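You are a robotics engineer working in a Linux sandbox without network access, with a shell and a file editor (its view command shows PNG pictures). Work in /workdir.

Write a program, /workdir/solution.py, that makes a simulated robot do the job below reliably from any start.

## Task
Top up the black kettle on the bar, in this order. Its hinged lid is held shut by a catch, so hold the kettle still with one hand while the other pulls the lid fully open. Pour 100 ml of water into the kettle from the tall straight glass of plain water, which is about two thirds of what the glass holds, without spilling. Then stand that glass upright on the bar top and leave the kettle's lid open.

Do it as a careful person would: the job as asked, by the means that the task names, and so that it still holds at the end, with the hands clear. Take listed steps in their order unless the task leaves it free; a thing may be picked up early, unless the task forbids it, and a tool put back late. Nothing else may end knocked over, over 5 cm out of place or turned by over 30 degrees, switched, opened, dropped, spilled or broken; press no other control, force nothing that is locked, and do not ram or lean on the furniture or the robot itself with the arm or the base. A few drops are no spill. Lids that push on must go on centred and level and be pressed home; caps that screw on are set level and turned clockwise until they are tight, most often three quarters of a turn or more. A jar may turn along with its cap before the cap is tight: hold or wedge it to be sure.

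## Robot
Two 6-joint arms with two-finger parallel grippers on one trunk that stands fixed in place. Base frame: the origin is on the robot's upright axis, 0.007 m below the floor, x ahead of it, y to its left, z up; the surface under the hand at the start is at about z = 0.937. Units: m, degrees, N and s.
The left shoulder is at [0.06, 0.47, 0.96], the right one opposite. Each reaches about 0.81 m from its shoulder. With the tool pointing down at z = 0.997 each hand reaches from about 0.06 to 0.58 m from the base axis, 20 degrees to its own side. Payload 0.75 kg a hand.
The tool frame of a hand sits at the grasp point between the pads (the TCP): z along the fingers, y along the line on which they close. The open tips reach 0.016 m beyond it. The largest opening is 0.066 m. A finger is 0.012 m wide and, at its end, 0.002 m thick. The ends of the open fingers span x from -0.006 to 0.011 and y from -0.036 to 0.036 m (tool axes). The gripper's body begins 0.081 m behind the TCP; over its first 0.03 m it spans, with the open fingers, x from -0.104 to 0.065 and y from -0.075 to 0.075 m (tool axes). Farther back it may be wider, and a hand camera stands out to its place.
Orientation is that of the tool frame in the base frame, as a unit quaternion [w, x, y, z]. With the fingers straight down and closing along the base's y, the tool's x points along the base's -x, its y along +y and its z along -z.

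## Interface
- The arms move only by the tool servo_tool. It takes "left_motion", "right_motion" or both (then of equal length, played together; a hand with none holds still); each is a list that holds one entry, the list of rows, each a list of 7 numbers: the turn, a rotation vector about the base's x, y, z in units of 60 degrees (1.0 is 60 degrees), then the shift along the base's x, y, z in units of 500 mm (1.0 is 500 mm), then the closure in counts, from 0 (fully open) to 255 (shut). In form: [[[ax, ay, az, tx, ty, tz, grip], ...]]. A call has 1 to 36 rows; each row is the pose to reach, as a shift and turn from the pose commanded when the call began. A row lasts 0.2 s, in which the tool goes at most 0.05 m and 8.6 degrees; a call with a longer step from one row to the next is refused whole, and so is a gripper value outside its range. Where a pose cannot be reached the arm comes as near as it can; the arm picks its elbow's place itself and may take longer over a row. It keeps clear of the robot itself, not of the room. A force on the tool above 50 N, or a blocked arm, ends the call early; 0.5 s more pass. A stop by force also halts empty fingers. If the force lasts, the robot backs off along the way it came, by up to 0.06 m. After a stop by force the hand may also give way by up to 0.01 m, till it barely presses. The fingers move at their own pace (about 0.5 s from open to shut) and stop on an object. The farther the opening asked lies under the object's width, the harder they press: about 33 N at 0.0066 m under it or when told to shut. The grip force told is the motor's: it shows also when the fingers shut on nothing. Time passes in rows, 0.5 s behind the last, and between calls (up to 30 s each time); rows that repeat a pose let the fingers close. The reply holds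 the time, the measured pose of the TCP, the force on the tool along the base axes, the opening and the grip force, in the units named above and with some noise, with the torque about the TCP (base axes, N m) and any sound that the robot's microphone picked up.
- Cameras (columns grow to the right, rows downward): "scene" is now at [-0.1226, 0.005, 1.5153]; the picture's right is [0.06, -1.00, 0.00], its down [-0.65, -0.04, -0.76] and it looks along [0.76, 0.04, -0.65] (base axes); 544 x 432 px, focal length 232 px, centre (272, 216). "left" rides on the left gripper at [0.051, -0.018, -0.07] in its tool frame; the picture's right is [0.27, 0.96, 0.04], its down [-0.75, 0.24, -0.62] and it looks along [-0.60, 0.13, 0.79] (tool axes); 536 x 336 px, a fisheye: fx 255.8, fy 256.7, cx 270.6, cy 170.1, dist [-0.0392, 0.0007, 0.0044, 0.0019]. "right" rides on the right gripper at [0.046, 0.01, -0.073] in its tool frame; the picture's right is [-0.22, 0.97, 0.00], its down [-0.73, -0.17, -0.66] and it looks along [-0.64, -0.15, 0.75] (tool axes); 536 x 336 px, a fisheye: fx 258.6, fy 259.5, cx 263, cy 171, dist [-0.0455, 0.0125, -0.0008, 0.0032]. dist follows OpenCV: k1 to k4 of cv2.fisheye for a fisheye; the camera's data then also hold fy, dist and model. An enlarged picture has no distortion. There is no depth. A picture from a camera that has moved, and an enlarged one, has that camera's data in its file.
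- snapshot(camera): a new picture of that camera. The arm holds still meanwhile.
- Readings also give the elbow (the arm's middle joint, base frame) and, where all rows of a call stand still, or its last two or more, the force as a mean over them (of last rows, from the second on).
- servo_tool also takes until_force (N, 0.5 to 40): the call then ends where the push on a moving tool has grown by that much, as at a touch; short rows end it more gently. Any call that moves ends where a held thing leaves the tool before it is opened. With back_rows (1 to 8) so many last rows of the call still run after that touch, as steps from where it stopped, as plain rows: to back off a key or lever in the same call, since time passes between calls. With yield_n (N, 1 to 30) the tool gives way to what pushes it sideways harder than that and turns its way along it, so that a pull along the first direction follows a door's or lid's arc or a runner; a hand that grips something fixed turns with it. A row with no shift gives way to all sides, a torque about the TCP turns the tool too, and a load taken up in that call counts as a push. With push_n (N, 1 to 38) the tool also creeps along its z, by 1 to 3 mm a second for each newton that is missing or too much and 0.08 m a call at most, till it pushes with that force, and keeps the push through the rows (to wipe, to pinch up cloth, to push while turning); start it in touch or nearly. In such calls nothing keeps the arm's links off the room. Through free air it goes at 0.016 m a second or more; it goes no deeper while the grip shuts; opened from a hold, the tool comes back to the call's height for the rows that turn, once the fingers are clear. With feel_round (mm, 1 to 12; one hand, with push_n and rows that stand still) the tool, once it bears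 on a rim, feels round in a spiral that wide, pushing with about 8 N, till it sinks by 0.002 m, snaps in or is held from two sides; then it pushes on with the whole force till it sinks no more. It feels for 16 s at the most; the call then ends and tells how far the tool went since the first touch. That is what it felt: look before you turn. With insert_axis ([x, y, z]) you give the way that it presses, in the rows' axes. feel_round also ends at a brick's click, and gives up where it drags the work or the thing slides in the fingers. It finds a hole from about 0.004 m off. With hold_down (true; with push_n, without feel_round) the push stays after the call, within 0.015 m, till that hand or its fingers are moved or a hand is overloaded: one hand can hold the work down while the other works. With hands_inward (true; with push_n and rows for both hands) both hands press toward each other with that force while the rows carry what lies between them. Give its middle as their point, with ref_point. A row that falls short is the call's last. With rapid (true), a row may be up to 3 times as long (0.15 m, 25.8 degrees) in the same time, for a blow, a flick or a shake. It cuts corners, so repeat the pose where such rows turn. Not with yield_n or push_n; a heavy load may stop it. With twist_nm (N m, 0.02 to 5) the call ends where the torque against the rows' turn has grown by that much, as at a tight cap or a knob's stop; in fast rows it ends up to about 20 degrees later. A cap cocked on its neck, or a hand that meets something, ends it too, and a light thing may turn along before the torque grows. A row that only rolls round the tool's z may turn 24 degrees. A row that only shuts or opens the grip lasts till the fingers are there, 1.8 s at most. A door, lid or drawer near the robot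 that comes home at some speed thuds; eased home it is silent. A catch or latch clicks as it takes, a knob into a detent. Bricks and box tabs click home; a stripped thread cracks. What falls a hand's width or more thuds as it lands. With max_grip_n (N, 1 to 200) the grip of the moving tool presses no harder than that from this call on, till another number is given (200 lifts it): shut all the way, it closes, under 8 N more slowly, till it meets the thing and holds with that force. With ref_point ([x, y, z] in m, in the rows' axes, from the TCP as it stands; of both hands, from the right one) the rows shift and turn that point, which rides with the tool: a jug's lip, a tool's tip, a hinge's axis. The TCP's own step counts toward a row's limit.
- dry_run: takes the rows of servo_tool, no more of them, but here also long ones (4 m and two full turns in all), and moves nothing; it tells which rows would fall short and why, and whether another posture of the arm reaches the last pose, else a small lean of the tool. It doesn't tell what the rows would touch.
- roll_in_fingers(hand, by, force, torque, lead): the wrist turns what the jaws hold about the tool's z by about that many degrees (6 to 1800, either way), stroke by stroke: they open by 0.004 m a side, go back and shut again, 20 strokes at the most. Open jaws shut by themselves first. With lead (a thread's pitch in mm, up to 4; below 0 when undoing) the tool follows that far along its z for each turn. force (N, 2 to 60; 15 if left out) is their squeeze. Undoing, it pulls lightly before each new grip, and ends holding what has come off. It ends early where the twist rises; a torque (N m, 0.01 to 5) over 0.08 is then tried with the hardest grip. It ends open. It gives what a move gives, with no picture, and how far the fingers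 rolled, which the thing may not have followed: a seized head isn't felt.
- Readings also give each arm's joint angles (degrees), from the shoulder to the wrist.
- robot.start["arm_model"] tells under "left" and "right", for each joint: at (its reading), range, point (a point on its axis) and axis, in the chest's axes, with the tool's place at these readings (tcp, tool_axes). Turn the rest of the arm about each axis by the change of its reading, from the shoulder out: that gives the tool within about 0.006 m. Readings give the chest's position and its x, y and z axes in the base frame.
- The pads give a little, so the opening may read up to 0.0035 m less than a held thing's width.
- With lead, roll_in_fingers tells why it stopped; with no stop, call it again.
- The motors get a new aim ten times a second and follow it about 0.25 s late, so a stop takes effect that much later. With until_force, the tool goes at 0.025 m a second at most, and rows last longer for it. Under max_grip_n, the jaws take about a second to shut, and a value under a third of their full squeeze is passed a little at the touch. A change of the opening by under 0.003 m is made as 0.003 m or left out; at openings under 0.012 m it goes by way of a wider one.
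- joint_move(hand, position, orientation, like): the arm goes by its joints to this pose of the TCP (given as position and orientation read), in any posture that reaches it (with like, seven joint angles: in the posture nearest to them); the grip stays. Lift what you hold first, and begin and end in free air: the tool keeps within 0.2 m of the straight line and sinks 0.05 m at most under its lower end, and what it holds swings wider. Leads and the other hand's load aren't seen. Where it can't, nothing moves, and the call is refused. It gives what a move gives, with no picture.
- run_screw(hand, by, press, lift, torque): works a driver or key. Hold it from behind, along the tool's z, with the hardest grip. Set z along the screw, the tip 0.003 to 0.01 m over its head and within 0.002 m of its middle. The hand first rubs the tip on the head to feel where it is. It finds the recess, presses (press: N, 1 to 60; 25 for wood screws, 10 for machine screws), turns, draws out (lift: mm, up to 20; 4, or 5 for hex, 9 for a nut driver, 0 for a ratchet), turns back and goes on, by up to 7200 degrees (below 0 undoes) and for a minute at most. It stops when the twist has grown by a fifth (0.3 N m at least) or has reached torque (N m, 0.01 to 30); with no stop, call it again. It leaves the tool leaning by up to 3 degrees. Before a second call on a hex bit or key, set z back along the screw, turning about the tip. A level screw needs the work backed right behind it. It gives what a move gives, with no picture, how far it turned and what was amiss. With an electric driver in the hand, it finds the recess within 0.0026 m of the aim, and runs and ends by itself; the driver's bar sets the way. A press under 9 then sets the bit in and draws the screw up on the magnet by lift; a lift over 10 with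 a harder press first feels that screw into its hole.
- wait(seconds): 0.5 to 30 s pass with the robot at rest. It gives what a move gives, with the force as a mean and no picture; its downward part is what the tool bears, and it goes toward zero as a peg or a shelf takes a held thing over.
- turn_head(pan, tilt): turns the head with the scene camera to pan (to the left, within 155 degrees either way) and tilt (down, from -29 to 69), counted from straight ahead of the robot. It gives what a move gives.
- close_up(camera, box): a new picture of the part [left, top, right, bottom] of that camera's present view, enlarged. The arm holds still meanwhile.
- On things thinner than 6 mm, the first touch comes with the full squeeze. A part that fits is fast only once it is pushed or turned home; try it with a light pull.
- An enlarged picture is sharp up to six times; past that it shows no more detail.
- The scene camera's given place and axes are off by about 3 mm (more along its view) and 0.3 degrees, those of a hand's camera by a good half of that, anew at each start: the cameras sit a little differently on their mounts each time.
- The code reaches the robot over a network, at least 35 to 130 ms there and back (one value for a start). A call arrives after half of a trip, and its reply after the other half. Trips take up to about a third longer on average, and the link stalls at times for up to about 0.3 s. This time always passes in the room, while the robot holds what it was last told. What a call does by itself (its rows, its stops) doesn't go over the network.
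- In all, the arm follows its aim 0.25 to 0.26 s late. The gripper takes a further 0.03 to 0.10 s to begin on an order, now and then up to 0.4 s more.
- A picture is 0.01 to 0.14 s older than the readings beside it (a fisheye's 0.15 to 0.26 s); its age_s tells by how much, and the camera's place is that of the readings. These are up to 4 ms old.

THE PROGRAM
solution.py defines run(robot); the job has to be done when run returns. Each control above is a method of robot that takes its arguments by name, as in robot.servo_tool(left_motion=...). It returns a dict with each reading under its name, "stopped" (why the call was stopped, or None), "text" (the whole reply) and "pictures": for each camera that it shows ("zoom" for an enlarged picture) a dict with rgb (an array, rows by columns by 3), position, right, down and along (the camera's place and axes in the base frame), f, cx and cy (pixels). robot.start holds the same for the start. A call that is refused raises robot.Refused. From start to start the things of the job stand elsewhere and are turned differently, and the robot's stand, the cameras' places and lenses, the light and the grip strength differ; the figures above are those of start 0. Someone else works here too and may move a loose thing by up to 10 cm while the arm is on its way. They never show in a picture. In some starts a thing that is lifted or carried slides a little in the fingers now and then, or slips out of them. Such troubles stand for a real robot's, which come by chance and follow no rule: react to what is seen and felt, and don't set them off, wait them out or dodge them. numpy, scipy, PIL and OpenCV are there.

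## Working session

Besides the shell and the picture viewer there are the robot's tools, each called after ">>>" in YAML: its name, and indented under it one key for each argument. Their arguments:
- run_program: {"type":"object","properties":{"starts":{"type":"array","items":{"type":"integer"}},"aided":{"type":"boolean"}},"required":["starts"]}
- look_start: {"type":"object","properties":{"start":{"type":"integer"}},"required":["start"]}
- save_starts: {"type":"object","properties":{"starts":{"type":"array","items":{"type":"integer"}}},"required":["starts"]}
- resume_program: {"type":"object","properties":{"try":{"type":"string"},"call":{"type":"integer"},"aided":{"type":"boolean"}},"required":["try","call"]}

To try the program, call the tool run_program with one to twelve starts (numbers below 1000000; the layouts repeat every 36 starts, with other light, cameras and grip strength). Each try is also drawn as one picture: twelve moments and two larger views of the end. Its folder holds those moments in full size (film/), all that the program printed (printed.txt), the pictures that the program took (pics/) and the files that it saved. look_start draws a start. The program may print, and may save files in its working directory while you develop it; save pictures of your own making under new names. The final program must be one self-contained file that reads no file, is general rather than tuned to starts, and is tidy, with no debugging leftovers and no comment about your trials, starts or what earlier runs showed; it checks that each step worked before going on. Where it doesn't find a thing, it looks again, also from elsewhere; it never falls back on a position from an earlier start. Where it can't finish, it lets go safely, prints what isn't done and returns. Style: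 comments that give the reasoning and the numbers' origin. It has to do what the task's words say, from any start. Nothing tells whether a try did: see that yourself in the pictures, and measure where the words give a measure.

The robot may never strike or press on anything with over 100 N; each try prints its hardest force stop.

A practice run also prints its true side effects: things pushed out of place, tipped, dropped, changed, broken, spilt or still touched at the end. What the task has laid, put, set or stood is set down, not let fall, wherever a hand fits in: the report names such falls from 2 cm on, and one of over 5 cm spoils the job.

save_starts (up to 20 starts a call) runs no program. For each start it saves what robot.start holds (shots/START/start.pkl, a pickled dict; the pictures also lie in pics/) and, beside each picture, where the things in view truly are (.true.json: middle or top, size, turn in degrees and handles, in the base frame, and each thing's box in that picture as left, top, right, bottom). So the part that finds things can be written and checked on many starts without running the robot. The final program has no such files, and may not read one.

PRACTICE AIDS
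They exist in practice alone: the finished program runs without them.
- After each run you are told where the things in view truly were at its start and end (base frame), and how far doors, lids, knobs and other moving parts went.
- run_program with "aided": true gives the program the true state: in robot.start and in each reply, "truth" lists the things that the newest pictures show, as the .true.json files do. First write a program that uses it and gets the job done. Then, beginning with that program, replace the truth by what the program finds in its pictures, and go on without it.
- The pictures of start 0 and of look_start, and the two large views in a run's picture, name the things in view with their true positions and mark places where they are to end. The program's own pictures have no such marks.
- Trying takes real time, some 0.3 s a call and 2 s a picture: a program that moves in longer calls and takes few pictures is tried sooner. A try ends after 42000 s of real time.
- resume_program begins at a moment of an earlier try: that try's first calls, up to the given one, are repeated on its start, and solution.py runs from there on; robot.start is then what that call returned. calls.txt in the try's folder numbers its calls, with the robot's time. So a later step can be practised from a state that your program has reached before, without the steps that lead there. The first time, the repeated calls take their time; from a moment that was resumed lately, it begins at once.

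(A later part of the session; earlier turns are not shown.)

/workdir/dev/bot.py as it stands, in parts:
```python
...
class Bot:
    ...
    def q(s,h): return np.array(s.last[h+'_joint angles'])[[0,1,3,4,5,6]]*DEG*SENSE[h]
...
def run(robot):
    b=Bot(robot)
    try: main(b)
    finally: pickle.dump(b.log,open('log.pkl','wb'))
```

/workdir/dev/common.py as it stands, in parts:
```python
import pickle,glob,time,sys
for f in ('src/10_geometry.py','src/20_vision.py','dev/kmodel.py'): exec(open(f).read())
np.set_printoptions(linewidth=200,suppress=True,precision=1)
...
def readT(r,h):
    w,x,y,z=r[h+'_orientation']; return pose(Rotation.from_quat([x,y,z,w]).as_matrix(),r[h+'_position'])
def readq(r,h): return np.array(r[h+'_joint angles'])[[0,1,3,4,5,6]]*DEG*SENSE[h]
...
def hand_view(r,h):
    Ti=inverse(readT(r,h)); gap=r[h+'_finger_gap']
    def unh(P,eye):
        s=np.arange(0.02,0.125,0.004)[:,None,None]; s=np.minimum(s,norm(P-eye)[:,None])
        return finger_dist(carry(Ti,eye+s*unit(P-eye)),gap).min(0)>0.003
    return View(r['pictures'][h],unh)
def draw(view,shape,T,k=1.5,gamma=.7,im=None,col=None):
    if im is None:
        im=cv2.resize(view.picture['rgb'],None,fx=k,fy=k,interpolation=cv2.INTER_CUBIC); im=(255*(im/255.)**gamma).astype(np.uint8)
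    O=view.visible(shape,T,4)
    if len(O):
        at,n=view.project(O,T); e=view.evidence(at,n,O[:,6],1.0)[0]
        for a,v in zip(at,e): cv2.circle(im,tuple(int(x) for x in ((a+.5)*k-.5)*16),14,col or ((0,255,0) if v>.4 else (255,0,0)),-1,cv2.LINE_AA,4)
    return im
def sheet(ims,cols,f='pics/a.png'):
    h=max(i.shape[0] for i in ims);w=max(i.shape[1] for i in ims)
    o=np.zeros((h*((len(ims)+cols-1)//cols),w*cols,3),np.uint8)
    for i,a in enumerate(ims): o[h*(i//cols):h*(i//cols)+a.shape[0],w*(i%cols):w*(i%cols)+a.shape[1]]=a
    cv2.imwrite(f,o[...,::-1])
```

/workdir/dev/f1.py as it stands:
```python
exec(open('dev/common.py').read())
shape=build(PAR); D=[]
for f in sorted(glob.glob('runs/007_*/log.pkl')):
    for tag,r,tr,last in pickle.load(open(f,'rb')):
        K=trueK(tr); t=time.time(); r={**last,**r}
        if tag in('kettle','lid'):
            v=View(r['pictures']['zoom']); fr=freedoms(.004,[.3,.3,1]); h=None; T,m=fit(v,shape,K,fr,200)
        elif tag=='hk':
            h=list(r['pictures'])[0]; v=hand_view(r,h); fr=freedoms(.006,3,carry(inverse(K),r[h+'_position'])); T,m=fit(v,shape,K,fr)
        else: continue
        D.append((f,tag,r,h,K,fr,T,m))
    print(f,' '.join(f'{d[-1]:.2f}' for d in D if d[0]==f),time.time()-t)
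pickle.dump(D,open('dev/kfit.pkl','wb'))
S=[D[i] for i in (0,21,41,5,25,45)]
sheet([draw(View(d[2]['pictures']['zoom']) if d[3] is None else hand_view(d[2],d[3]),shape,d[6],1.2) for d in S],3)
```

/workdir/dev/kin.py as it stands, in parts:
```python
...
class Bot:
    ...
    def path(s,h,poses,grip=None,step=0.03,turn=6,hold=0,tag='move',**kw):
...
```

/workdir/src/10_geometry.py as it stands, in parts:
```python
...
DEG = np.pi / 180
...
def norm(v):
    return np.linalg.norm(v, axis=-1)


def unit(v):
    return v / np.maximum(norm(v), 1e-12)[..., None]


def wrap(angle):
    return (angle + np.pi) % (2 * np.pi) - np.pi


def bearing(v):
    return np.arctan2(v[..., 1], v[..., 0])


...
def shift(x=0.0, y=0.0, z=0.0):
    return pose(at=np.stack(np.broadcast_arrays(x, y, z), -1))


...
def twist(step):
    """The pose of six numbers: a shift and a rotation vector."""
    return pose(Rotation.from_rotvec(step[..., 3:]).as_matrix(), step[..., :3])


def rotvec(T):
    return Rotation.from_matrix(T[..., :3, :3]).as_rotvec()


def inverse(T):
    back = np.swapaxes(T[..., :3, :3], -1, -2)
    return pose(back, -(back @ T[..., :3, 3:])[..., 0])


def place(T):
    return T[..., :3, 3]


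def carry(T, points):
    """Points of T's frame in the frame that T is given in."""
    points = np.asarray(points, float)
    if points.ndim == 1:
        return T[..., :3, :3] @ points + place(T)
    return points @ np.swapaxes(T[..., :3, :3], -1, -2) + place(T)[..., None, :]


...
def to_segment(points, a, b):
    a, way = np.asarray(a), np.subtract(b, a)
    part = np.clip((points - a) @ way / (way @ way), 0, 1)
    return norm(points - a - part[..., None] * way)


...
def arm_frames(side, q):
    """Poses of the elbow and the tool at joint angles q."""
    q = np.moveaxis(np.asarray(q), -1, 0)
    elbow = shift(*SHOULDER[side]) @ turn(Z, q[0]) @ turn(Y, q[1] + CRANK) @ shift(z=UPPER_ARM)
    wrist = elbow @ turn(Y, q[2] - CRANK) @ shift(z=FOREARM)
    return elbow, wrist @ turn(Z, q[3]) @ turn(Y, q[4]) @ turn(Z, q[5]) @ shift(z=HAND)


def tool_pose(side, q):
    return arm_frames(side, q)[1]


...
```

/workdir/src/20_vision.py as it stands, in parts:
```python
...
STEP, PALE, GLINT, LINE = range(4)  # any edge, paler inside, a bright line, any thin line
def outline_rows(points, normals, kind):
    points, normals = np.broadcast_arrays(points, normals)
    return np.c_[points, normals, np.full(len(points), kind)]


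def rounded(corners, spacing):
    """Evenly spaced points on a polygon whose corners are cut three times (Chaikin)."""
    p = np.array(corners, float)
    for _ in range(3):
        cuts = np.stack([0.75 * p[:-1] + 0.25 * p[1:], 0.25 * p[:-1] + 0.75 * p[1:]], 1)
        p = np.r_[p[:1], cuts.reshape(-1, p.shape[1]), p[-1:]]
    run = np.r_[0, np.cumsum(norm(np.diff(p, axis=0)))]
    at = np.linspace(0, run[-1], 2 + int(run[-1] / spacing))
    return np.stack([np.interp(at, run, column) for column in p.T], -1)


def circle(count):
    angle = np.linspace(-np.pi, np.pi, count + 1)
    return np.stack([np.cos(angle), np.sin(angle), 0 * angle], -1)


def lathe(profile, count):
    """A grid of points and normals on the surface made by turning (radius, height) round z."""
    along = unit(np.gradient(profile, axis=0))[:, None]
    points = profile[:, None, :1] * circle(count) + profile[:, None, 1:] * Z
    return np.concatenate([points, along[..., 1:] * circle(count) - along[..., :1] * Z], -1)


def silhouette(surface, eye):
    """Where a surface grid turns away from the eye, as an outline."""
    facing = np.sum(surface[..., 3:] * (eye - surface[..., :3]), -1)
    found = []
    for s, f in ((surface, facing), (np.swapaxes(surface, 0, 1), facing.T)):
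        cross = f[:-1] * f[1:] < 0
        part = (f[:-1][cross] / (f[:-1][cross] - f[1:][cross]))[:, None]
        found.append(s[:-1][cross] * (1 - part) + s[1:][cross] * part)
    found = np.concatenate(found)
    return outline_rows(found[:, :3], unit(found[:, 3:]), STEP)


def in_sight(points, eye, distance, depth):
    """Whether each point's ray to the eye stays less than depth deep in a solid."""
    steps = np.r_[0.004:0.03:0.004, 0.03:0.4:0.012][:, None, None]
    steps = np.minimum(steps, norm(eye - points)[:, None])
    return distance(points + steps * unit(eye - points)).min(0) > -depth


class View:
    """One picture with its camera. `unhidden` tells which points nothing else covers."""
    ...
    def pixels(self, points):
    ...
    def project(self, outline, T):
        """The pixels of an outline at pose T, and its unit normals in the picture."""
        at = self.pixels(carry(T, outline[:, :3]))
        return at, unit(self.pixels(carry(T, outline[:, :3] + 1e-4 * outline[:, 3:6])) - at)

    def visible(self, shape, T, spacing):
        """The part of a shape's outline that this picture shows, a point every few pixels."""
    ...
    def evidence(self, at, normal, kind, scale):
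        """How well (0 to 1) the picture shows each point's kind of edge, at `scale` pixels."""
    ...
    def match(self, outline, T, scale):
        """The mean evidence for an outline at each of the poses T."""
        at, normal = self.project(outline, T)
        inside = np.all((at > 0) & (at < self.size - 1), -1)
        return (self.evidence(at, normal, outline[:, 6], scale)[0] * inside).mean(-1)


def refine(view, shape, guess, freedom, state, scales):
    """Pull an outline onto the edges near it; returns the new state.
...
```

View /workdir/pics/a.png

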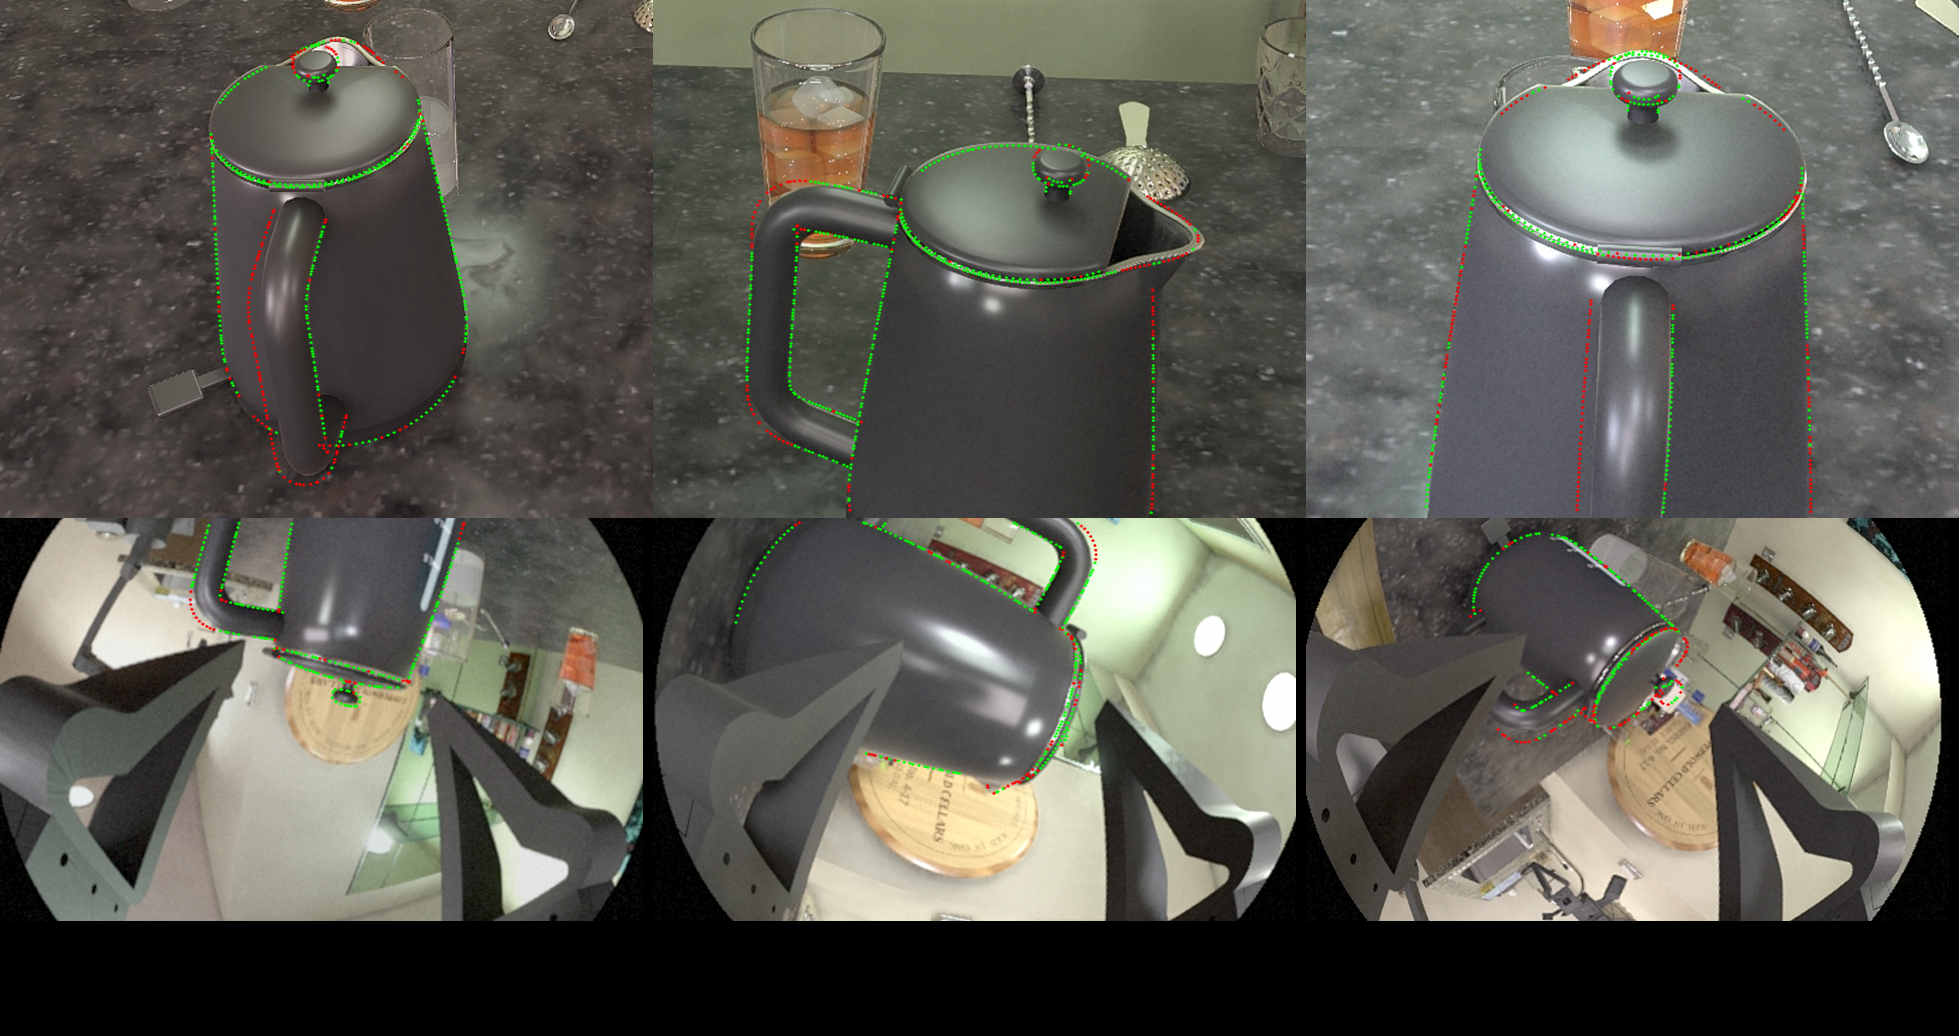

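```bash
cd /workdir; python3 - <<'E'
s=open('src/20_vision.py').read()
s=s.replace('def rounded(corners, spacing):','def rounded(corners, count):').replace("2 + int(run[-1] / spacing))","count)")
a=s.index('def lathe'); b=s.index('def silhouette')
s=s[:a]+'''def lathe(profile, count):
    """A grid of points on the surface made by turning rows (radius, height) round z."""
    return profile[:, None, :1] * circle(count) + profile[:, None, 1:] * Z


def with_normals(points):
    normals = np.cross(np.gradient(points, axis=1, edge_order=2), np.gradient(points, axis=0))
    return np.concatenate([points, unit(normals)], -1)


'''+s[b:]
open('src/20_vision.py','w').write(s)
E
cat > dev/kmodel.py <<'E'
PAR=dict(r0=.076,r1=.0785,z1=.02,r2=.069,r3=.059,r4=.059,rim=.058,rimz=.194,beak=.022,bw=.38,bz=.000,bz0=.16,
 lr=.058,lz0=.196,lz=.198,lz1=.202,lz2=.207,lz3=.208,cut=-.042,cz=0,kx=-.014,kr=.012,kz0=.217,kz1=.227,sr=.0055,
 hz1=.177,hz2=.179,hx1=.122,hx2=.126,hz3=.047,hz4=.036,hc=.014,hc2=.014,hd=.014,hd2=.014,ha=.0115)
import os
if os.path.exists('dev/par.pkl'): PAR.update(pickle.load(open('dev/par.pkl','rb')))
def parts(p):
    g=type('P',(),p)
    a=circle(160); bump=np.exp(-(wrap(bearing(a)-np.pi)/g.bw)**2)[:,None]
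    body=lathe(rounded([(g.r0-.003,0),(g.r0,0),(g.r0,.003),(g.r1,g.z1-.004),(g.r1,g.z1+.012),(g.r2,.11),(g.r3,.18),(g.r4,.192)],130),160)
    body=body+g.beak*a*bump*np.maximum(0,(body[...,2:]-g.bz0)/(.194-g.bz0))**2
    prof=rounded([(g.lr-.002,g.lz0),(g.lr,g.lz0),(g.lr,g.lz),(g.lr-.004,g.lz1),(.03,g.lz2),(0.001,g.lz3)],50)
    lid=lathe(prof,160)
    knob=lathe(rounded([(g.sr,.208),(g.sr,g.kz0-.001),(g.sr,g.kz0),(g.kr,g.kz0),(g.kr,g.kz1),(.001,g.kz1)],36),40)+X*g.kx
    c=rounded([(.061,0,g.hz1),(g.hx1-g.hc-.012,0,g.hz2),(g.hx1-g.hc,0,g.hz2),(g.hx1,0,g.hz2-g.hc2),(g.hx1,0,g.hz2-g.hc2-.012),(g.hx2,0,g.hz3+g.hd+.012),(g.hx2,0,g.hz3+g.hd),(g.hx2-g.hd2,0,g.hz3),(.078,0,g.hz4)],120)
    o=np.cross(unit(np.gradient(c,axis=0)),Y)[:,None]; q=circle(24)
    handle=c[:,None]+g.ha*(q[:,:1]*Y+q[:,1:2]*o)
    rim=a*(g.rim+g.beak*bump)+Z*(g.rimz+g.bz*bump)
    y=np.linspace(-.036,.036,40); edge=np.c_[y*0+g.cut,y,g.cz+np.interp(np.hypot(y,g.cut),[0,.03,g.lr-.004],[g.lz3,g.lz2,g.lz1])]
    return body,lid,knob,handle,rim,edge
def build(p):
    g=type('P',(),p)
    *S,rim,edge=parts(p); body,lid,knob,handle=map(with_normals,S)
    def solid(P):
        rho=norm(P[...,:2]); z=P[...,2]
        d=np.maximum(rho-np.interp(z,[g.z1,.11,.19],[g.r1,g.r2,g.r4]),z-np.interp(rho,[0,.03,.058],[g.lz3,g.lz2,g.lz1]))
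        for a,b in (((.06,0,g.hz1),(.108,0,g.hz2)),((g.hx1,0,.162),(g.hx2,0,.062))): d=np.minimum(d,to_segment(P,a,b)-0.011)
        d=np.minimum(d,to_segment(P,(-.045,0,.16),(-.066,0,.186))-.011)
        return np.minimum(d,norm((P-[g.kx,0,.2225])*[1,1,2])-.011)
    def shape(eye):
        l=silhouette(lid,eye); l=l[l[:,0]>g.cut]
        r=outline_rows(rim,unit(np.cross(np.gradient(rim,axis=0),eye-rim)),GLINT)
        r=r[(r[:,0]<g.cut)|(np.sum(r[:,:2]*(eye-r[:,:3])[:,:2],1)>0)]
        O=np.r_[silhouette(body,eye),l,silhouette(knob,eye),silhouette(handle,eye),r,outline_rows(edge,unit(np.cross(np.gradient(edge,axis=0),eye-edge)),STEP)]
        return O[in_sight(O[:,:3],eye,solid,0.0015)]
    return shape
E
cat > dev/ba.py <<'E'
from scipy.spatial import cKDTree
def bundle(PAR,parts,build,items,iters,scales,prior=0.003,fixed=()):
    names=[k for k in PAR if k not in fixed]
    for it in range(iters):
        flat=lambda p: np.concatenate([a.reshape(-1,3) for a in parts(p)])
        P0=flat(PAR); tree=cKDTree(P0); sc={k:(30 if k=='bw' else 1) for k in names}
        dP=np.array([(flat({**PAR,k:PAR[k]+1e-5*sc[k]})-P0) for k in names])
        shape=build(PAR); H=np.eye(len(names))/prior**2; b=np.zeros(len(names)); M=[]; scale=scales[min(it,len(scales)-1)]
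        for I in items:
            v,K,fr=I['v'],I['K'],I['fr']
            st=I['st']=refine(v,shape,K,fr,I['st'],(scale,)); T=K@twist(st@fr)
            O=v.visible(shape,T,3); at,n=v.project(O,T); I['m']=v.match(O,T,1.0); M.append(I['m'])
            A=np.sum((v.project(O,K@twist((st+.01*np.eye(len(st)))@fr))[0]-at)*n,-1).T/.01
            d=dP[:,tree.query(O[:,:3])[1]]; d=np.sum(d*O[:,3:6],-1,keepdims=True)*O[:,3:6]
            B=np.sum((v.pixels(carry(T,O[:,:3]+d))-at)*n,-1).T/1e-5
            off=np.arange(-5,5.1,.5)[:,None]*scale
            L,S=v.evidence(at+off[...,None]*n,n,O[:,6],scale); L=L*(S/np.maximum(ndimage.maximum_filter1d(S,7,axis=0),1e-6))**6
            W=L*np.exp(-.5*(off/(1.5*scale))**2); W/=(W.sum(0)+.25)*(2*scale)**2; w=W.sum(0); y=(W*off).sum(0)
            AA=(A.T*w)@A+np.eye(len(st)); AB=(A.T*w)@B; k=I.get('w',1)
            H+=k*((B.T*w)@B-AB.T@np.linalg.solve(AA,AB)); b+=k*(B.T@y-AB.T@np.linalg.solve(AA,A.T@y-st))
        dx=np.linalg.solve(H,b)
        for k,x in zip(names,dx): PAR[k]+=x*sc[k]
        print(it,round(np.mean(M),3),round(np.abs(dx).max()*1e3,2),end=' | ',flush=True)
    print(); print({k:round(float(v),4) for k,v in PAR.items()})
E
cat > dev/f2.py <<'E'
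exec(open('dev/common.py').read()); exec(open('dev/ba.py').read())
D=pickle.load(open('dev/kfit.pkl','rb')); items=[]
for f,tag,r,h,K,fr,T,m in D:
    d=inverse(K)@T; st=np.linalg.lstsq(fr.T,np.r_[place(d),rotvec(d)],rcond=None)[0]
    if h is None or m>.6: items.append(dict(v=View(r['pictures']['zoom']) if h is None else hand_view(r,h),K=K,fr=fr,st=st,w=1 if h else 2))
bundle(PAR,parts,build,items,10,[2,2,1.5,1.5,1],prior=0.0005)
pickle.dump(PAR,open('dev/par.pkl','wb'))
E
time python3 dev/f1.py >/dev/null; time python3 dev/f2.py; python3 dev/f1.py;  python3 dev/f2.py; python3 dev/f1.py
```

```text
0 0.676 1.45 | 1 0.7 0.94 | 2 0.723 0.89 | 3 0.728 0.53 | 4 0.738 0.58 | 5 0.738 0.81 | 6 0.739 0.8 | 7 0.74 0.81 | 8 0.739 0.7 | 9 0.74 0.65 | 
{'r0': 0.0766, 'r1': 0.0784, 'z1': 0.0136, 'r2': 0.0692, 'r3': 0.0611, 'r4': 0.0587, 'rim': 0.0588, 'rimz': 0.1967, 'beak': 0.021, 'bw': 0.2952, 'bz': 0.0002, 'bz0': 0.1545, 'lr': 0.0591, 'lz0': 0.1973, 'lz': 0.2008, 'lz1': 0.2046, 'lz2': 0.2064, 'lz3': 0.2091, 'cut': -0.0418, 'cz': -0.0021, 'kx': -0.0126, 'kr': 0.0118, 'kz0': 0.2193, 'kz1': 0.2272, 'sr': 0.0055, 'hz1': 0.1782, 'hz2': 0.1809, 'hx1': 0.1223, 'hx2': 0.127, 'hz3': 0.047, 'hz4': 0.0377, 'hc': 0.0172, 'hc2': 0.0179, 'hd': 0.0182, 'hd2': 0.0121, 'ha': 0.0111}
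runs/007_start0/log.pkl 0.71 0.78 0.56 0.54 0.76 0.81 0.55 0.47 0.69 0.78 0.69 0.60 0.69 0.75 0.79 0.76 0.79 0.73 0.83 0.75 0.000997781753540039
runs/007_start1/log.pkl 0.73 0.77 0.73 0.72 0.61 0.75 0.84 0.57 0.69 0.79 0.80 0.78 0.58 0.54 0.58 0.76 0.81 0.72 0.71 0.79 0.0008258819580078125
runs/007_start24/log.pkl 0.66 0.69 0.66 0.73 0.71 0.57 0.50 0.76 0.84 0.48 0.72 0.58 0.57 0.48 0.75 0.83 0.83 0.69 0.65 0.78 0.0007984638214111328
runs/007_start4/log.pkl 0.71 0.76 0.70 0.84 0.67 0.83 0.76 0.55 0.64 0.67 0.75 0.0004875659942626953
runs/007_start6/log.pkl 0.61 0.70 0.75 0.78 0.64 0.77 0.75 0.82 0.78 0.80 0.75 0.73 0.70 0.61 0.62 0.63 0.74 0.79 0.79 0.69 0.0007040500640869141
runs/007_start8/log.pkl 0.59 0.73 0.66 0.82 0.78 0.73 0.78 0.71 0.70 0.84 0.64 0.65 0.58 0.78 0.81 0.82 0.81 0.69 0.77 0.77 0.0007188320159912109
0 0.712 0.74 | 1 0.711 0.66 | 2 0.725 0.38 | 3 0.726 0.36 | 4 0.734 0.42 | 5 0.734 0.4 | 6 0.734 0.42 | 7 0.736 0.43 | 8 0.737 0.39 | 9 0.738 0.4 | 
{'r0': 0.0773, 'r1': 0.0786, 'z1': 0.0105, 'r2': 0.0692, 'r3': 0.061, 'r4': 0.0586, 'rim': 0.0589, 'rimz': 0.1964, 'beak': 0.0207, 'bw': 0.293, 'bz': 0.0003, 'bz0': 0.1508, 'lr': 0.0591, 'lz0': 0.1963, 'lz': 0.2014, 'lz1': 0.2039, 'lz2': 0.2051, 'lz3': 0.2091, 'cut': -0.0429, 'cz': -0.003, 'kx': -0.0125, 'kr': 0.0118, 'kz0': 0.2195, 'kz1': 0.2267, 'sr': 0.0055, 'hz1': 0.1777, 'hz2': 0.1806, 'hx1': 0.1223, 'hx2': 0.127, 'hz3': 0.047, 'hz4': 0.0372, 'hc': 0.0175, 'hc2': 0.0177, 'hd': 0.0188, 'hd2': 0.0108, 'ha': 0.0111}
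runs/007_start0/log.pkl 0.71 0.78 0.56 0.54 0.75 0.79 0.54 0.45 0.70 0.79 0.66 0.62 0.70 0.74 0.78 0.78 0.79 0.73 0.83 0.72 0.0010752677917480469
runs/007_start1/log.pkl 0.74 0.78 0.72 0.71 0.60 0.75 0.82 0.57 0.69 0.79 0.81 0.78 0.56 0.60 0.57 0.75 0.79 0.70 0.69 0.79 0.0006682872772216797
runs/007_start24/log.pkl 0.68 0.70 0.67 0.72 0.71 0.52 0.50 0.77 0.83 0.52 0.72 0.50 0.58 0.49 0.74 0.82 0.82 0.69 0.63 0.79 0.0007262229919433594
runs/007_start4/log.pkl 0.73 0.75 0.70 0.83 0.67 0.84 0.77 0.47 0.59 0.68 0.75 0.0005340576171875
runs/007_start6/log.pkl 0.63 0.71 0.74 0.77 0.64 0.76 0.74 0.80 0.76 0.77 0.75 0.71 0.69 0.62 0.69 0.63 0.73 0.79 0.80 0.69 0.0007965564727783203
runs/007_start8/log.pkl 0.61 0.72 0.67 0.81 0.75 0.72 0.77 0.71 0.70 0.83 0.64 0.66 0.58 0.79 0.81 0.82 0.80 0.66 0.77 0.77 0.0007197856903076172
real	0m43.961s
user	0m44.155s
sys	0m0.647s

real	0m24.582s
user	0m31.620s
sys	0m0.843s
```

```bash
cd /workdir; cat > dev/f3.py <<'E'
exec(open('dev/common.py').read())
D=pickle.load(open('dev/kfit.pkl','rb')); shape=build(PAR)
fm=lambda a:' '.join(f'{x:5.1f}' for x in a)
for f,tag,r,h,K,fr,T,m in D:
    if h is None: print(f[9:16],tag,fm((place(T)-place(K))*1e3),fm(rotvec(T@inverse(K))/DEG))
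    elif f[9:16] in('start8/','start6/'):
        Tr=readT(r,h); Tt=K@inverse(T)@Tr
        print(h[0],f'{m:.2f}',' '.join(f'{x:4.0f}' for x in readq(r,h)/DEG),'|',fm((place(Tt)-place(Tr))*1e3),'| w',fm(rotvec(Tt@inverse(Tr))/DEG),'| t',fm(rotvec(inverse(Tr)@Tt)/DEG))
S=sorted(D,key=lambda d:d[-1])[:24:2]
sheet([draw(View(d[2]['pictures']['zoom']) if d[3] is None else hand_view(d[2],d[3]),shape,d[6],.9) for d in S],4)
E
python3 dev/f3.py
```

```text
start0/ kettle  -2.1  -1.9   2.0   0.0  -0.2  -0.1
start0/ lid  -3.2  -2.3   2.8  -0.0  -0.1  -0.2
start1/ kettle   1.8  -0.0   3.2   0.1  -0.1   0.4
start1/ lid  -1.0  -0.0   4.5  -0.1   0.0  -0.2
start24 kettle   4.9  -1.4  -0.8   0.0  -0.1   0.4
start24 lid   3.2  -1.3   0.3   0.0  -0.0   0.5
start4/ kettle  -3.9  -0.6   2.2  -0.2  -0.3  -0.3
start4/ lid  -5.0  -0.8   2.9  -0.3  -0.2  -0.3
start6/ kettle   3.8  -3.3  -3.7  -0.1  -0.3   0.3
start6/ lid   2.3  -3.4  -2.3  -0.2  -0.4   0.4
l 0.74  -52   -0   80   -3   46    4 |  -4.2  -1.2  -3.8 | w   1.3  -1.2   0.6 | t  -1.5   0.4   1.0
l 0.77  -71   12   90   67   38  -78 |  -8.1   0.2  -1.4 | w   0.1  -2.4  -2.2 | t   1.5  -2.0   2.1
l 0.64  -80   23   71   87   63   78 |  -6.2   0.3  13.8 | w   0.8  -1.2  -2.3 | t  -2.3   0.6   1.3
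l 0.76  -76   17   76 -119  -52  105 |  -4.1  -1.3   3.6 | w   0.3  -2.2  -2.8 | t   2.1  -1.8   2.3
l 0.74  -84   13   82 -112  -61   97 |  -5.5   0.5   6.0 | w   0.3  -2.2  -3.1 | t   2.4  -1.9   2.2
l 0.80  -78    6  110  -84  -61  143 |  -7.0  -5.6   1.7 | w  -0.4  -2.5  -2.1 | t  -2.1  -2.5   0.6
l 0.76  -59    6   90 -159  -29  155 |  -4.8   1.7  -2.1 | w   0.9  -1.8  -1.8 | t   0.5  -0.6   2.5
l 0.77  -38   30   46  144  -64 -135 |  -1.2  -1.8  -6.9 | w   1.6  -0.7   1.0 | t  -1.4   1.4   0.2
l 0.75  -24   31   33  130  -86 -124 |  -0.1  -1.4  -7.9 | w   2.1   0.1   1.4 | t  -1.1   2.1  -0.8
r 0.71   17  -15   96   27   68  -44 |   1.2  -4.2   6.0 | w   0.4  -2.7   1.5 | t   0.6  -1.7  -2.4
r 0.69   60  -14   88  -35   70  -33 | -10.8   7.9   5.4 | w  -1.6  -1.0   2.3 | t   0.5  -0.7  -2.9
r 0.62   82   -2   81  -66   83 -115 |  -4.8   7.0   2.9 | w  -1.5   1.4   2.6 | t   2.1  -1.2  -2.2
r 0.69   76  -11   94  -50   68  145 | -10.0   5.4   8.6 | w  -0.7   1.4   2.3 | t   1.2   2.0  -1.4
r 0.63   63    8   68  -33   74  130 |  -3.6   7.8   5.0 | w   0.1   0.7   0.9 | t   0.5   0.9  -0.5
r 0.73    9    5   91 -126  -70   97 | -10.3  -0.3   2.6 | w   1.0   0.3   2.3 | t  -2.1  -1.0  -1.0
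r 0.79    8   -7  112 -100  -57   82 | -10.4   1.7   4.6 | w   1.2  -1.9   1.7 | t  -1.3  -1.9  -1.7
r 0.80    5   -7  139  -73  -56   46 |  -6.3  -2.3   6.5 | w   1.4  -1.5   1.3 | t  -1.1  -2.0  -0.8
r 0.69   85   20   97  102  -91  -62 |  -8.9  -6.1  -2.3 | w  -2.5  -1.2  -2.8 | t   3.1  -1.6  -1.7
start8/ kettle  -0.7  -0.8   3.6   0.3  -0.2   0.6
start8/ lid  -1.0  -0.9   3.6   0.2  -0.3  -0.7
l 0.67  -25   25   57  -63   81   -3 |   0.6  -1.5  -3.4 | w   2.0  -2.0  -1.5 | t  -2.2   1.1   2.1
l 0.81  -12   19   76  -69   85   94 |  -1.8  -3.1  -5.1 | w   1.2  -1.8  -1.9 | t   1.1   1.4   2.2
l 0.75  -38   24   42  -34   80  124 |  -4.3  -5.1  -3.2 | w   2.4  -2.2  -0.0 | t   1.9   2.0   1.8
l 0.72  -76   18   67   53   73    9 |   1.3  -9.0   3.4 | w   2.0  -1.7  -1.0 | t  -1.3   0.2   2.5
l 0.77  -85    8   88   68   62  -85 |   0.2  -7.9   8.0 | w   2.2  -2.4  -0.9 | t  -0.2  -1.3   3.1
l 0.71  -13   20   89  108  -77  -74 |  -4.3  -6.6  -2.1 | w   1.9  -2.1  -1.9 | t   1.1   2.1   2.5
l 0.70  -14   16  101   92  -77  -63 |  -4.3   1.4  -5.1 | w   2.1  -1.9  -2.6 | t   2.3   2.1   2.2
l 0.83  -80   12  100  -97  -52   76 |  -1.8  -9.2   6.7 | w   2.5  -2.3  -1.5 | t   0.4  -1.1   3.5
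l 0.64  -87   22   38 -131  -95 -155 |   0.0  -4.9   0.2 | w   1.2  -2.3  -0.9 | t  -1.9   0.0   1.9
r 0.66   46    2   64    2   80   -3 |  -5.4   1.5  -0.3 | w   0.4  -2.1  -0.7 | t   1.5  -1.7  -0.1
r 0.58   50   -5   60    2   88   77 |  -6.5   0.8   4.1 | w   0.7  -0.3  -1.8 | t  -0.6  -1.0   1.6
r 0.79   61  -16  102  -29   50   39 |   2.4   1.2   2.7 | w   1.3   0.2   0.2 | t  -0.9  -0.5   0.8
r 0.81   72  -20  127  -78   40   93 |  -0.9   1.8   2.7 | w   1.6   0.5   0.5 | t  -1.0  -0.3   1.4
r 0.82   99  -15  136  -90   76  120 |  -1.5   0.9   1.5 | w   1.6   0.4   1.0 | t  -1.2  -0.2   1.5
r 0.80    2    4  103 -104  -82   74 |  -4.7  -4.7  -1.8 | w   0.8   1.2   0.9 | t  -1.1  -0.8   1.0
r 0.66   34    2   73 -157  -69  146 |  -4.9  -0.1   4.1 | w  -0.8   2.0  -1.3 | t  -0.2   1.5   2.0
r 0.77   64   -9  145 -156   54 -117 |  -2.5   0.2   2.0 | w   1.5   1.3   0.8 | t  -0.2   0.6   2.0
r 0.77   73  -24  137   97  -38  -81 |   0.4  -1.0  -1.3 | w   2.1  -0.9  -0.1 | t  -0.4  -1.8   1.2
```

View /workdir/pics/a.png

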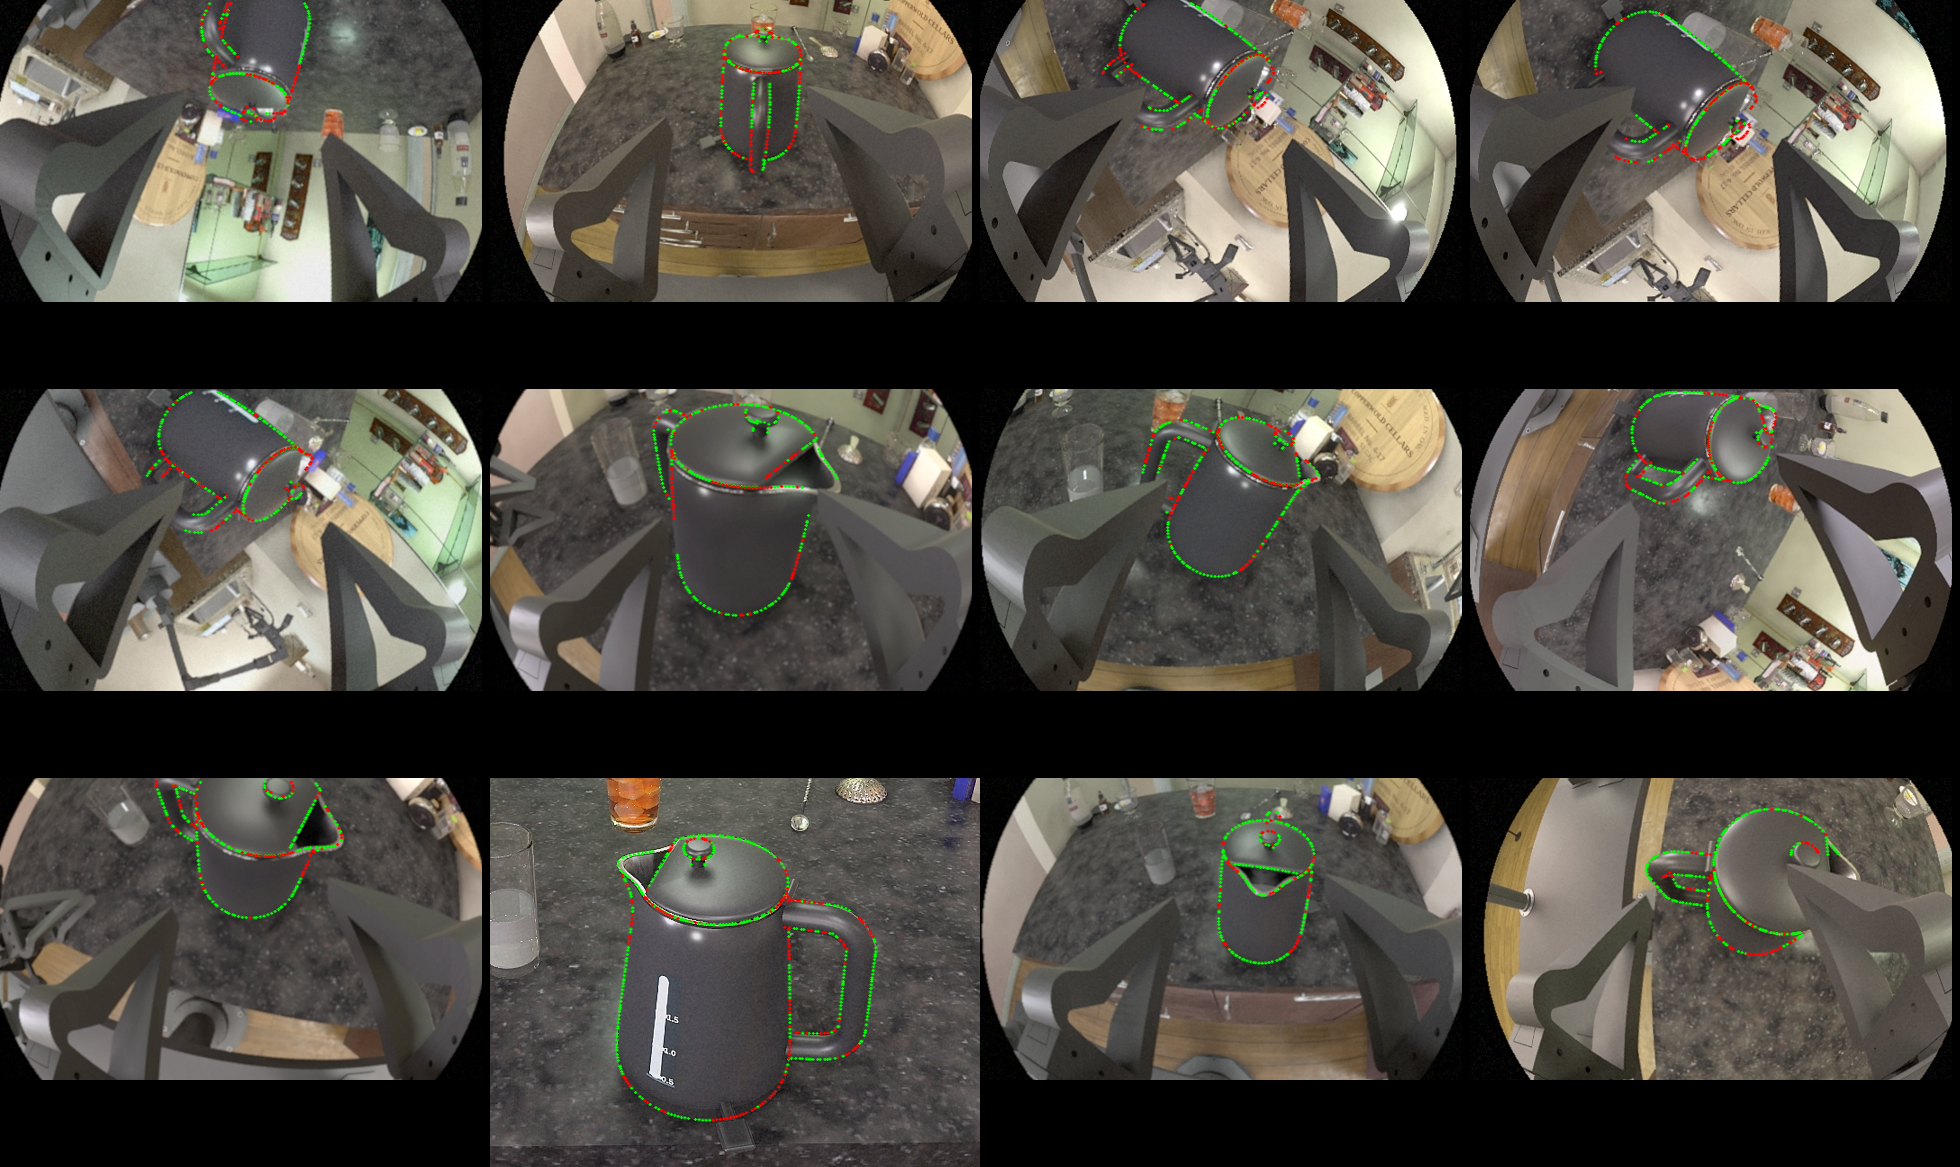

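```bash
cd /workdir; cat > dev/f4.py <<'E'
exec(open('dev/common.py').read())
from scipy.optimize import minimize
D=pickle.load(open('dev/kfit.pkl','rb'))
def diff(A,B): return np.r_[(place(A)-place(B))*1e3,rotvec(A@inverse(B))/DEG]
G={}
for f,tag,r,h,K,fr,T,m in D:
    if h is None or m<.6: continue
    q=readq(r,h); Tr=readT(r,h); Tt=K@inverse(T)@Tr; T0=tool_pose(h,q)
    c=shift(*carry(K,[0,0,.1])); E=np.diag([1e-3]*3+[DEG]*3)
    J=np.array([diff(tool_pose(h,q+e*DEG*.01),T0)*100 for e in np.eye(6)]).T
    W=np.array([diff(c@twist(e)@inverse(c)@T0,T0) for e in E]).T
    L=np.array([diff(T0@twist(e),T0) for e in E]).T
    def U(q):
        e,t=arm_frames(h,q); return 1.2*e[2,3]+.5*carry(t,[0,0,-.2])[2]+.7*carry(t,[-.015,0,-.12])[2]
    g=np.array([-(U(q+e*1e-4)-U(q))*1e4*9.8 for e in np.eye(6)])
    N=np.array([diff(K@shift(0,0,.15)@twist(e)@shift(0,0,-.15)@inverse(K)@T0,T0) for e in E]).T
    G.setdefault((f,h),[]).append((diff(Tt,Tr),np.c_[J,W,L,(J*g)[:,1:],(J*np.tanh(g/.05))[:,3:]],N))
names=[f'q{i}' for i in range(1,7)]+'wx wy wz wrx wry wrz tx ty tz trx try trz'.split()+[f'sag{i}' for i in range(2,7)]+['bl4','bl5','bl6']
def nll(p,show=False):
    s=np.exp(p[:-3]); n=np.exp(p[-3:])[[0,0,0,1,1,2]]; t=0
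    for k,g in G.items():
        y=np.concatenate([a[0] for a in g]); A=np.concatenate([a[1] for a in g])
        from scipy.linalg import block_diag
        C=(A*s**2)@A.T+block_diag(*[(a[2]*n**2)@a[2].T for a in g])
        t+=y@np.linalg.solve(C,y)+np.linalg.slogdet(C)[1]
        if show: print(k[0][9:16],k[1][0],' '.join(f'{x:4.1f}' for x in s**2*(A.T@np.linalg.solve(C,y))))
    return t/2
r=minimize(nll,np.zeros(len(names)+3),method='L-BFGS-B',bounds=[(-4,3)]*(len(names)+3))
print(r.fun,{k:round(float(v),2) for k,v in zip(names+['n_pos','n_tilt','n_yaw'],np.exp(r.x))}); print('         ',' '.join(f'{x:>4}' for x in names)); nll(r.x,1)
E
python3 dev/f4.py
```

```text
460.564716074892 {'q1': 0.88, 'q2': 0.07, 'q3': 0.16, 'q4': 1.78, 'q5': 1.55, 'q6': 1.47, 'wx': 2.14, 'wy': 5.16, 'wz': 0.7, 'wrx': 0.31, 'wry': 0.02, 'wrz': 0.25, 'tx': 1.74, 'ty': 1.31, 'tz': 2.53, 'trx': 0.15, 'try': 0.21, 'trz': 1.47, 'sag2': 0.02, 'sag3': 0.02, 'sag4': 0.02, 'sag5': 0.02, 'sag6': 0.02, 'bl4': 0.02, 'bl5': 0.08, 'bl6': 0.2, 'n_pos': 1.81, 'n_tilt': 0.52, 'n_yaw': 0.9}
            q1   q2   q3   q4   q5   q6   wx   wy   wz  wrx  wry  wrz   tx   ty   tz  trx  try  trz sag2 sag3 sag4 sag5 sag6  bl4  bl5  bl6
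start0/ l  0.2  0.0  0.1 -0.3 -0.3  0.5 -0.8 -0.8 -0.2  0.1 -0.0  0.1 -0.5  1.0 -2.4 -0.1 -0.3  0.5  0.0  0.0 -0.0 -0.0 -0.0  0.0 -0.0 -0.0
start0/ r  0.4 -0.0 -0.1  0.6 -2.3  1.0 -1.2 -3.5  0.1  0.5  0.0 -0.1  1.6  1.4 -2.0 -0.0  0.0  1.0 -0.0 -0.0 -0.0 -0.0 -0.0 -0.0 -0.0 -0.1
start1/ l -0.8  0.0  0.2  1.8 -0.9  0.7  0.5  2.0 -0.2 -0.1  0.0 -0.2 -0.3 -0.7 -0.5  0.0  0.0  0.7  0.0  0.0 -0.0  0.0  0.0 -0.0  0.0  0.0
start1/ r -1.5  0.0 -0.0  1.4  1.7 -1.9  1.2  5.0 -0.1 -0.3  0.0 -0.1  1.6  0.8  1.1  0.0  0.2 -1.9 -0.0  0.0  0.0  0.0  0.0  0.0  0.1  0.0
start24 l -1.6  0.0  0.1  3.6 -0.8 -0.9 -0.1  1.9 -0.1  0.2 -0.0 -0.2  0.5  1.1 -1.5  0.0  0.0 -0.9  0.0  0.0 -0.0  0.0 -0.0 -0.0  0.0 -0.0
start24 r  0.8 -0.0 -0.1  2.2 -3.3 -1.4 -1.6 -12.3  0.4  0.1  0.0  0.1  1.0 -0.4 -3.5 -0.1 -0.1 -1.4 -0.0 -0.0 -0.0 -0.0  0.0 -0.0  0.0  0.0
start4/ l -0.3 -0.0 -0.0 -0.3 -1.3 -1.0 -1.4  4.0  0.0 -0.2 -0.0  0.1  1.3 -0.7 -3.8  0.0  0.0 -1.0 -0.0 -0.0 -0.0  0.0 -0.0 -0.0 -0.0 -0.1
start6/ l -1.0  0.0  0.1  2.5  0.3 -0.4  0.8  0.3  0.0  0.1  0.0 -0.2  2.7 -0.1 -1.5  0.0 -0.1 -0.4  0.0  0.0  0.0 -0.0 -0.0  0.0 -0.1 -0.0
start6/ r  0.3 -0.0  0.0  0.9 -1.8 -0.9 -2.7 -3.9  0.6 -0.3  0.0 -0.1  0.6 -0.0 -2.9  0.2 -0.3 -0.9 -0.0  0.0 -0.0  0.0  0.0 -0.0  0.0  0.2
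start8/ l -0.5  0.0  0.1  1.9  0.1  0.9  0.1 -2.2 -0.1  0.2  0.0 -0.0 -2.7 -1.0  0.0  0.1 -0.0  0.9  0.0  0.0  0.0 -0.0 -0.0  0.0 -0.0 -0.0
start8/ r  0.3 -0.0 -0.1 -0.4 -0.6  0.7 -0.1 -3.1  0.2  0.1 -0.0  0.1 -0.6  2.0  0.4 -0.0 -0.1  0.7 -0.0 -0.0 -0.0  0.0  0.0 -0.0  0.0  0.1
```

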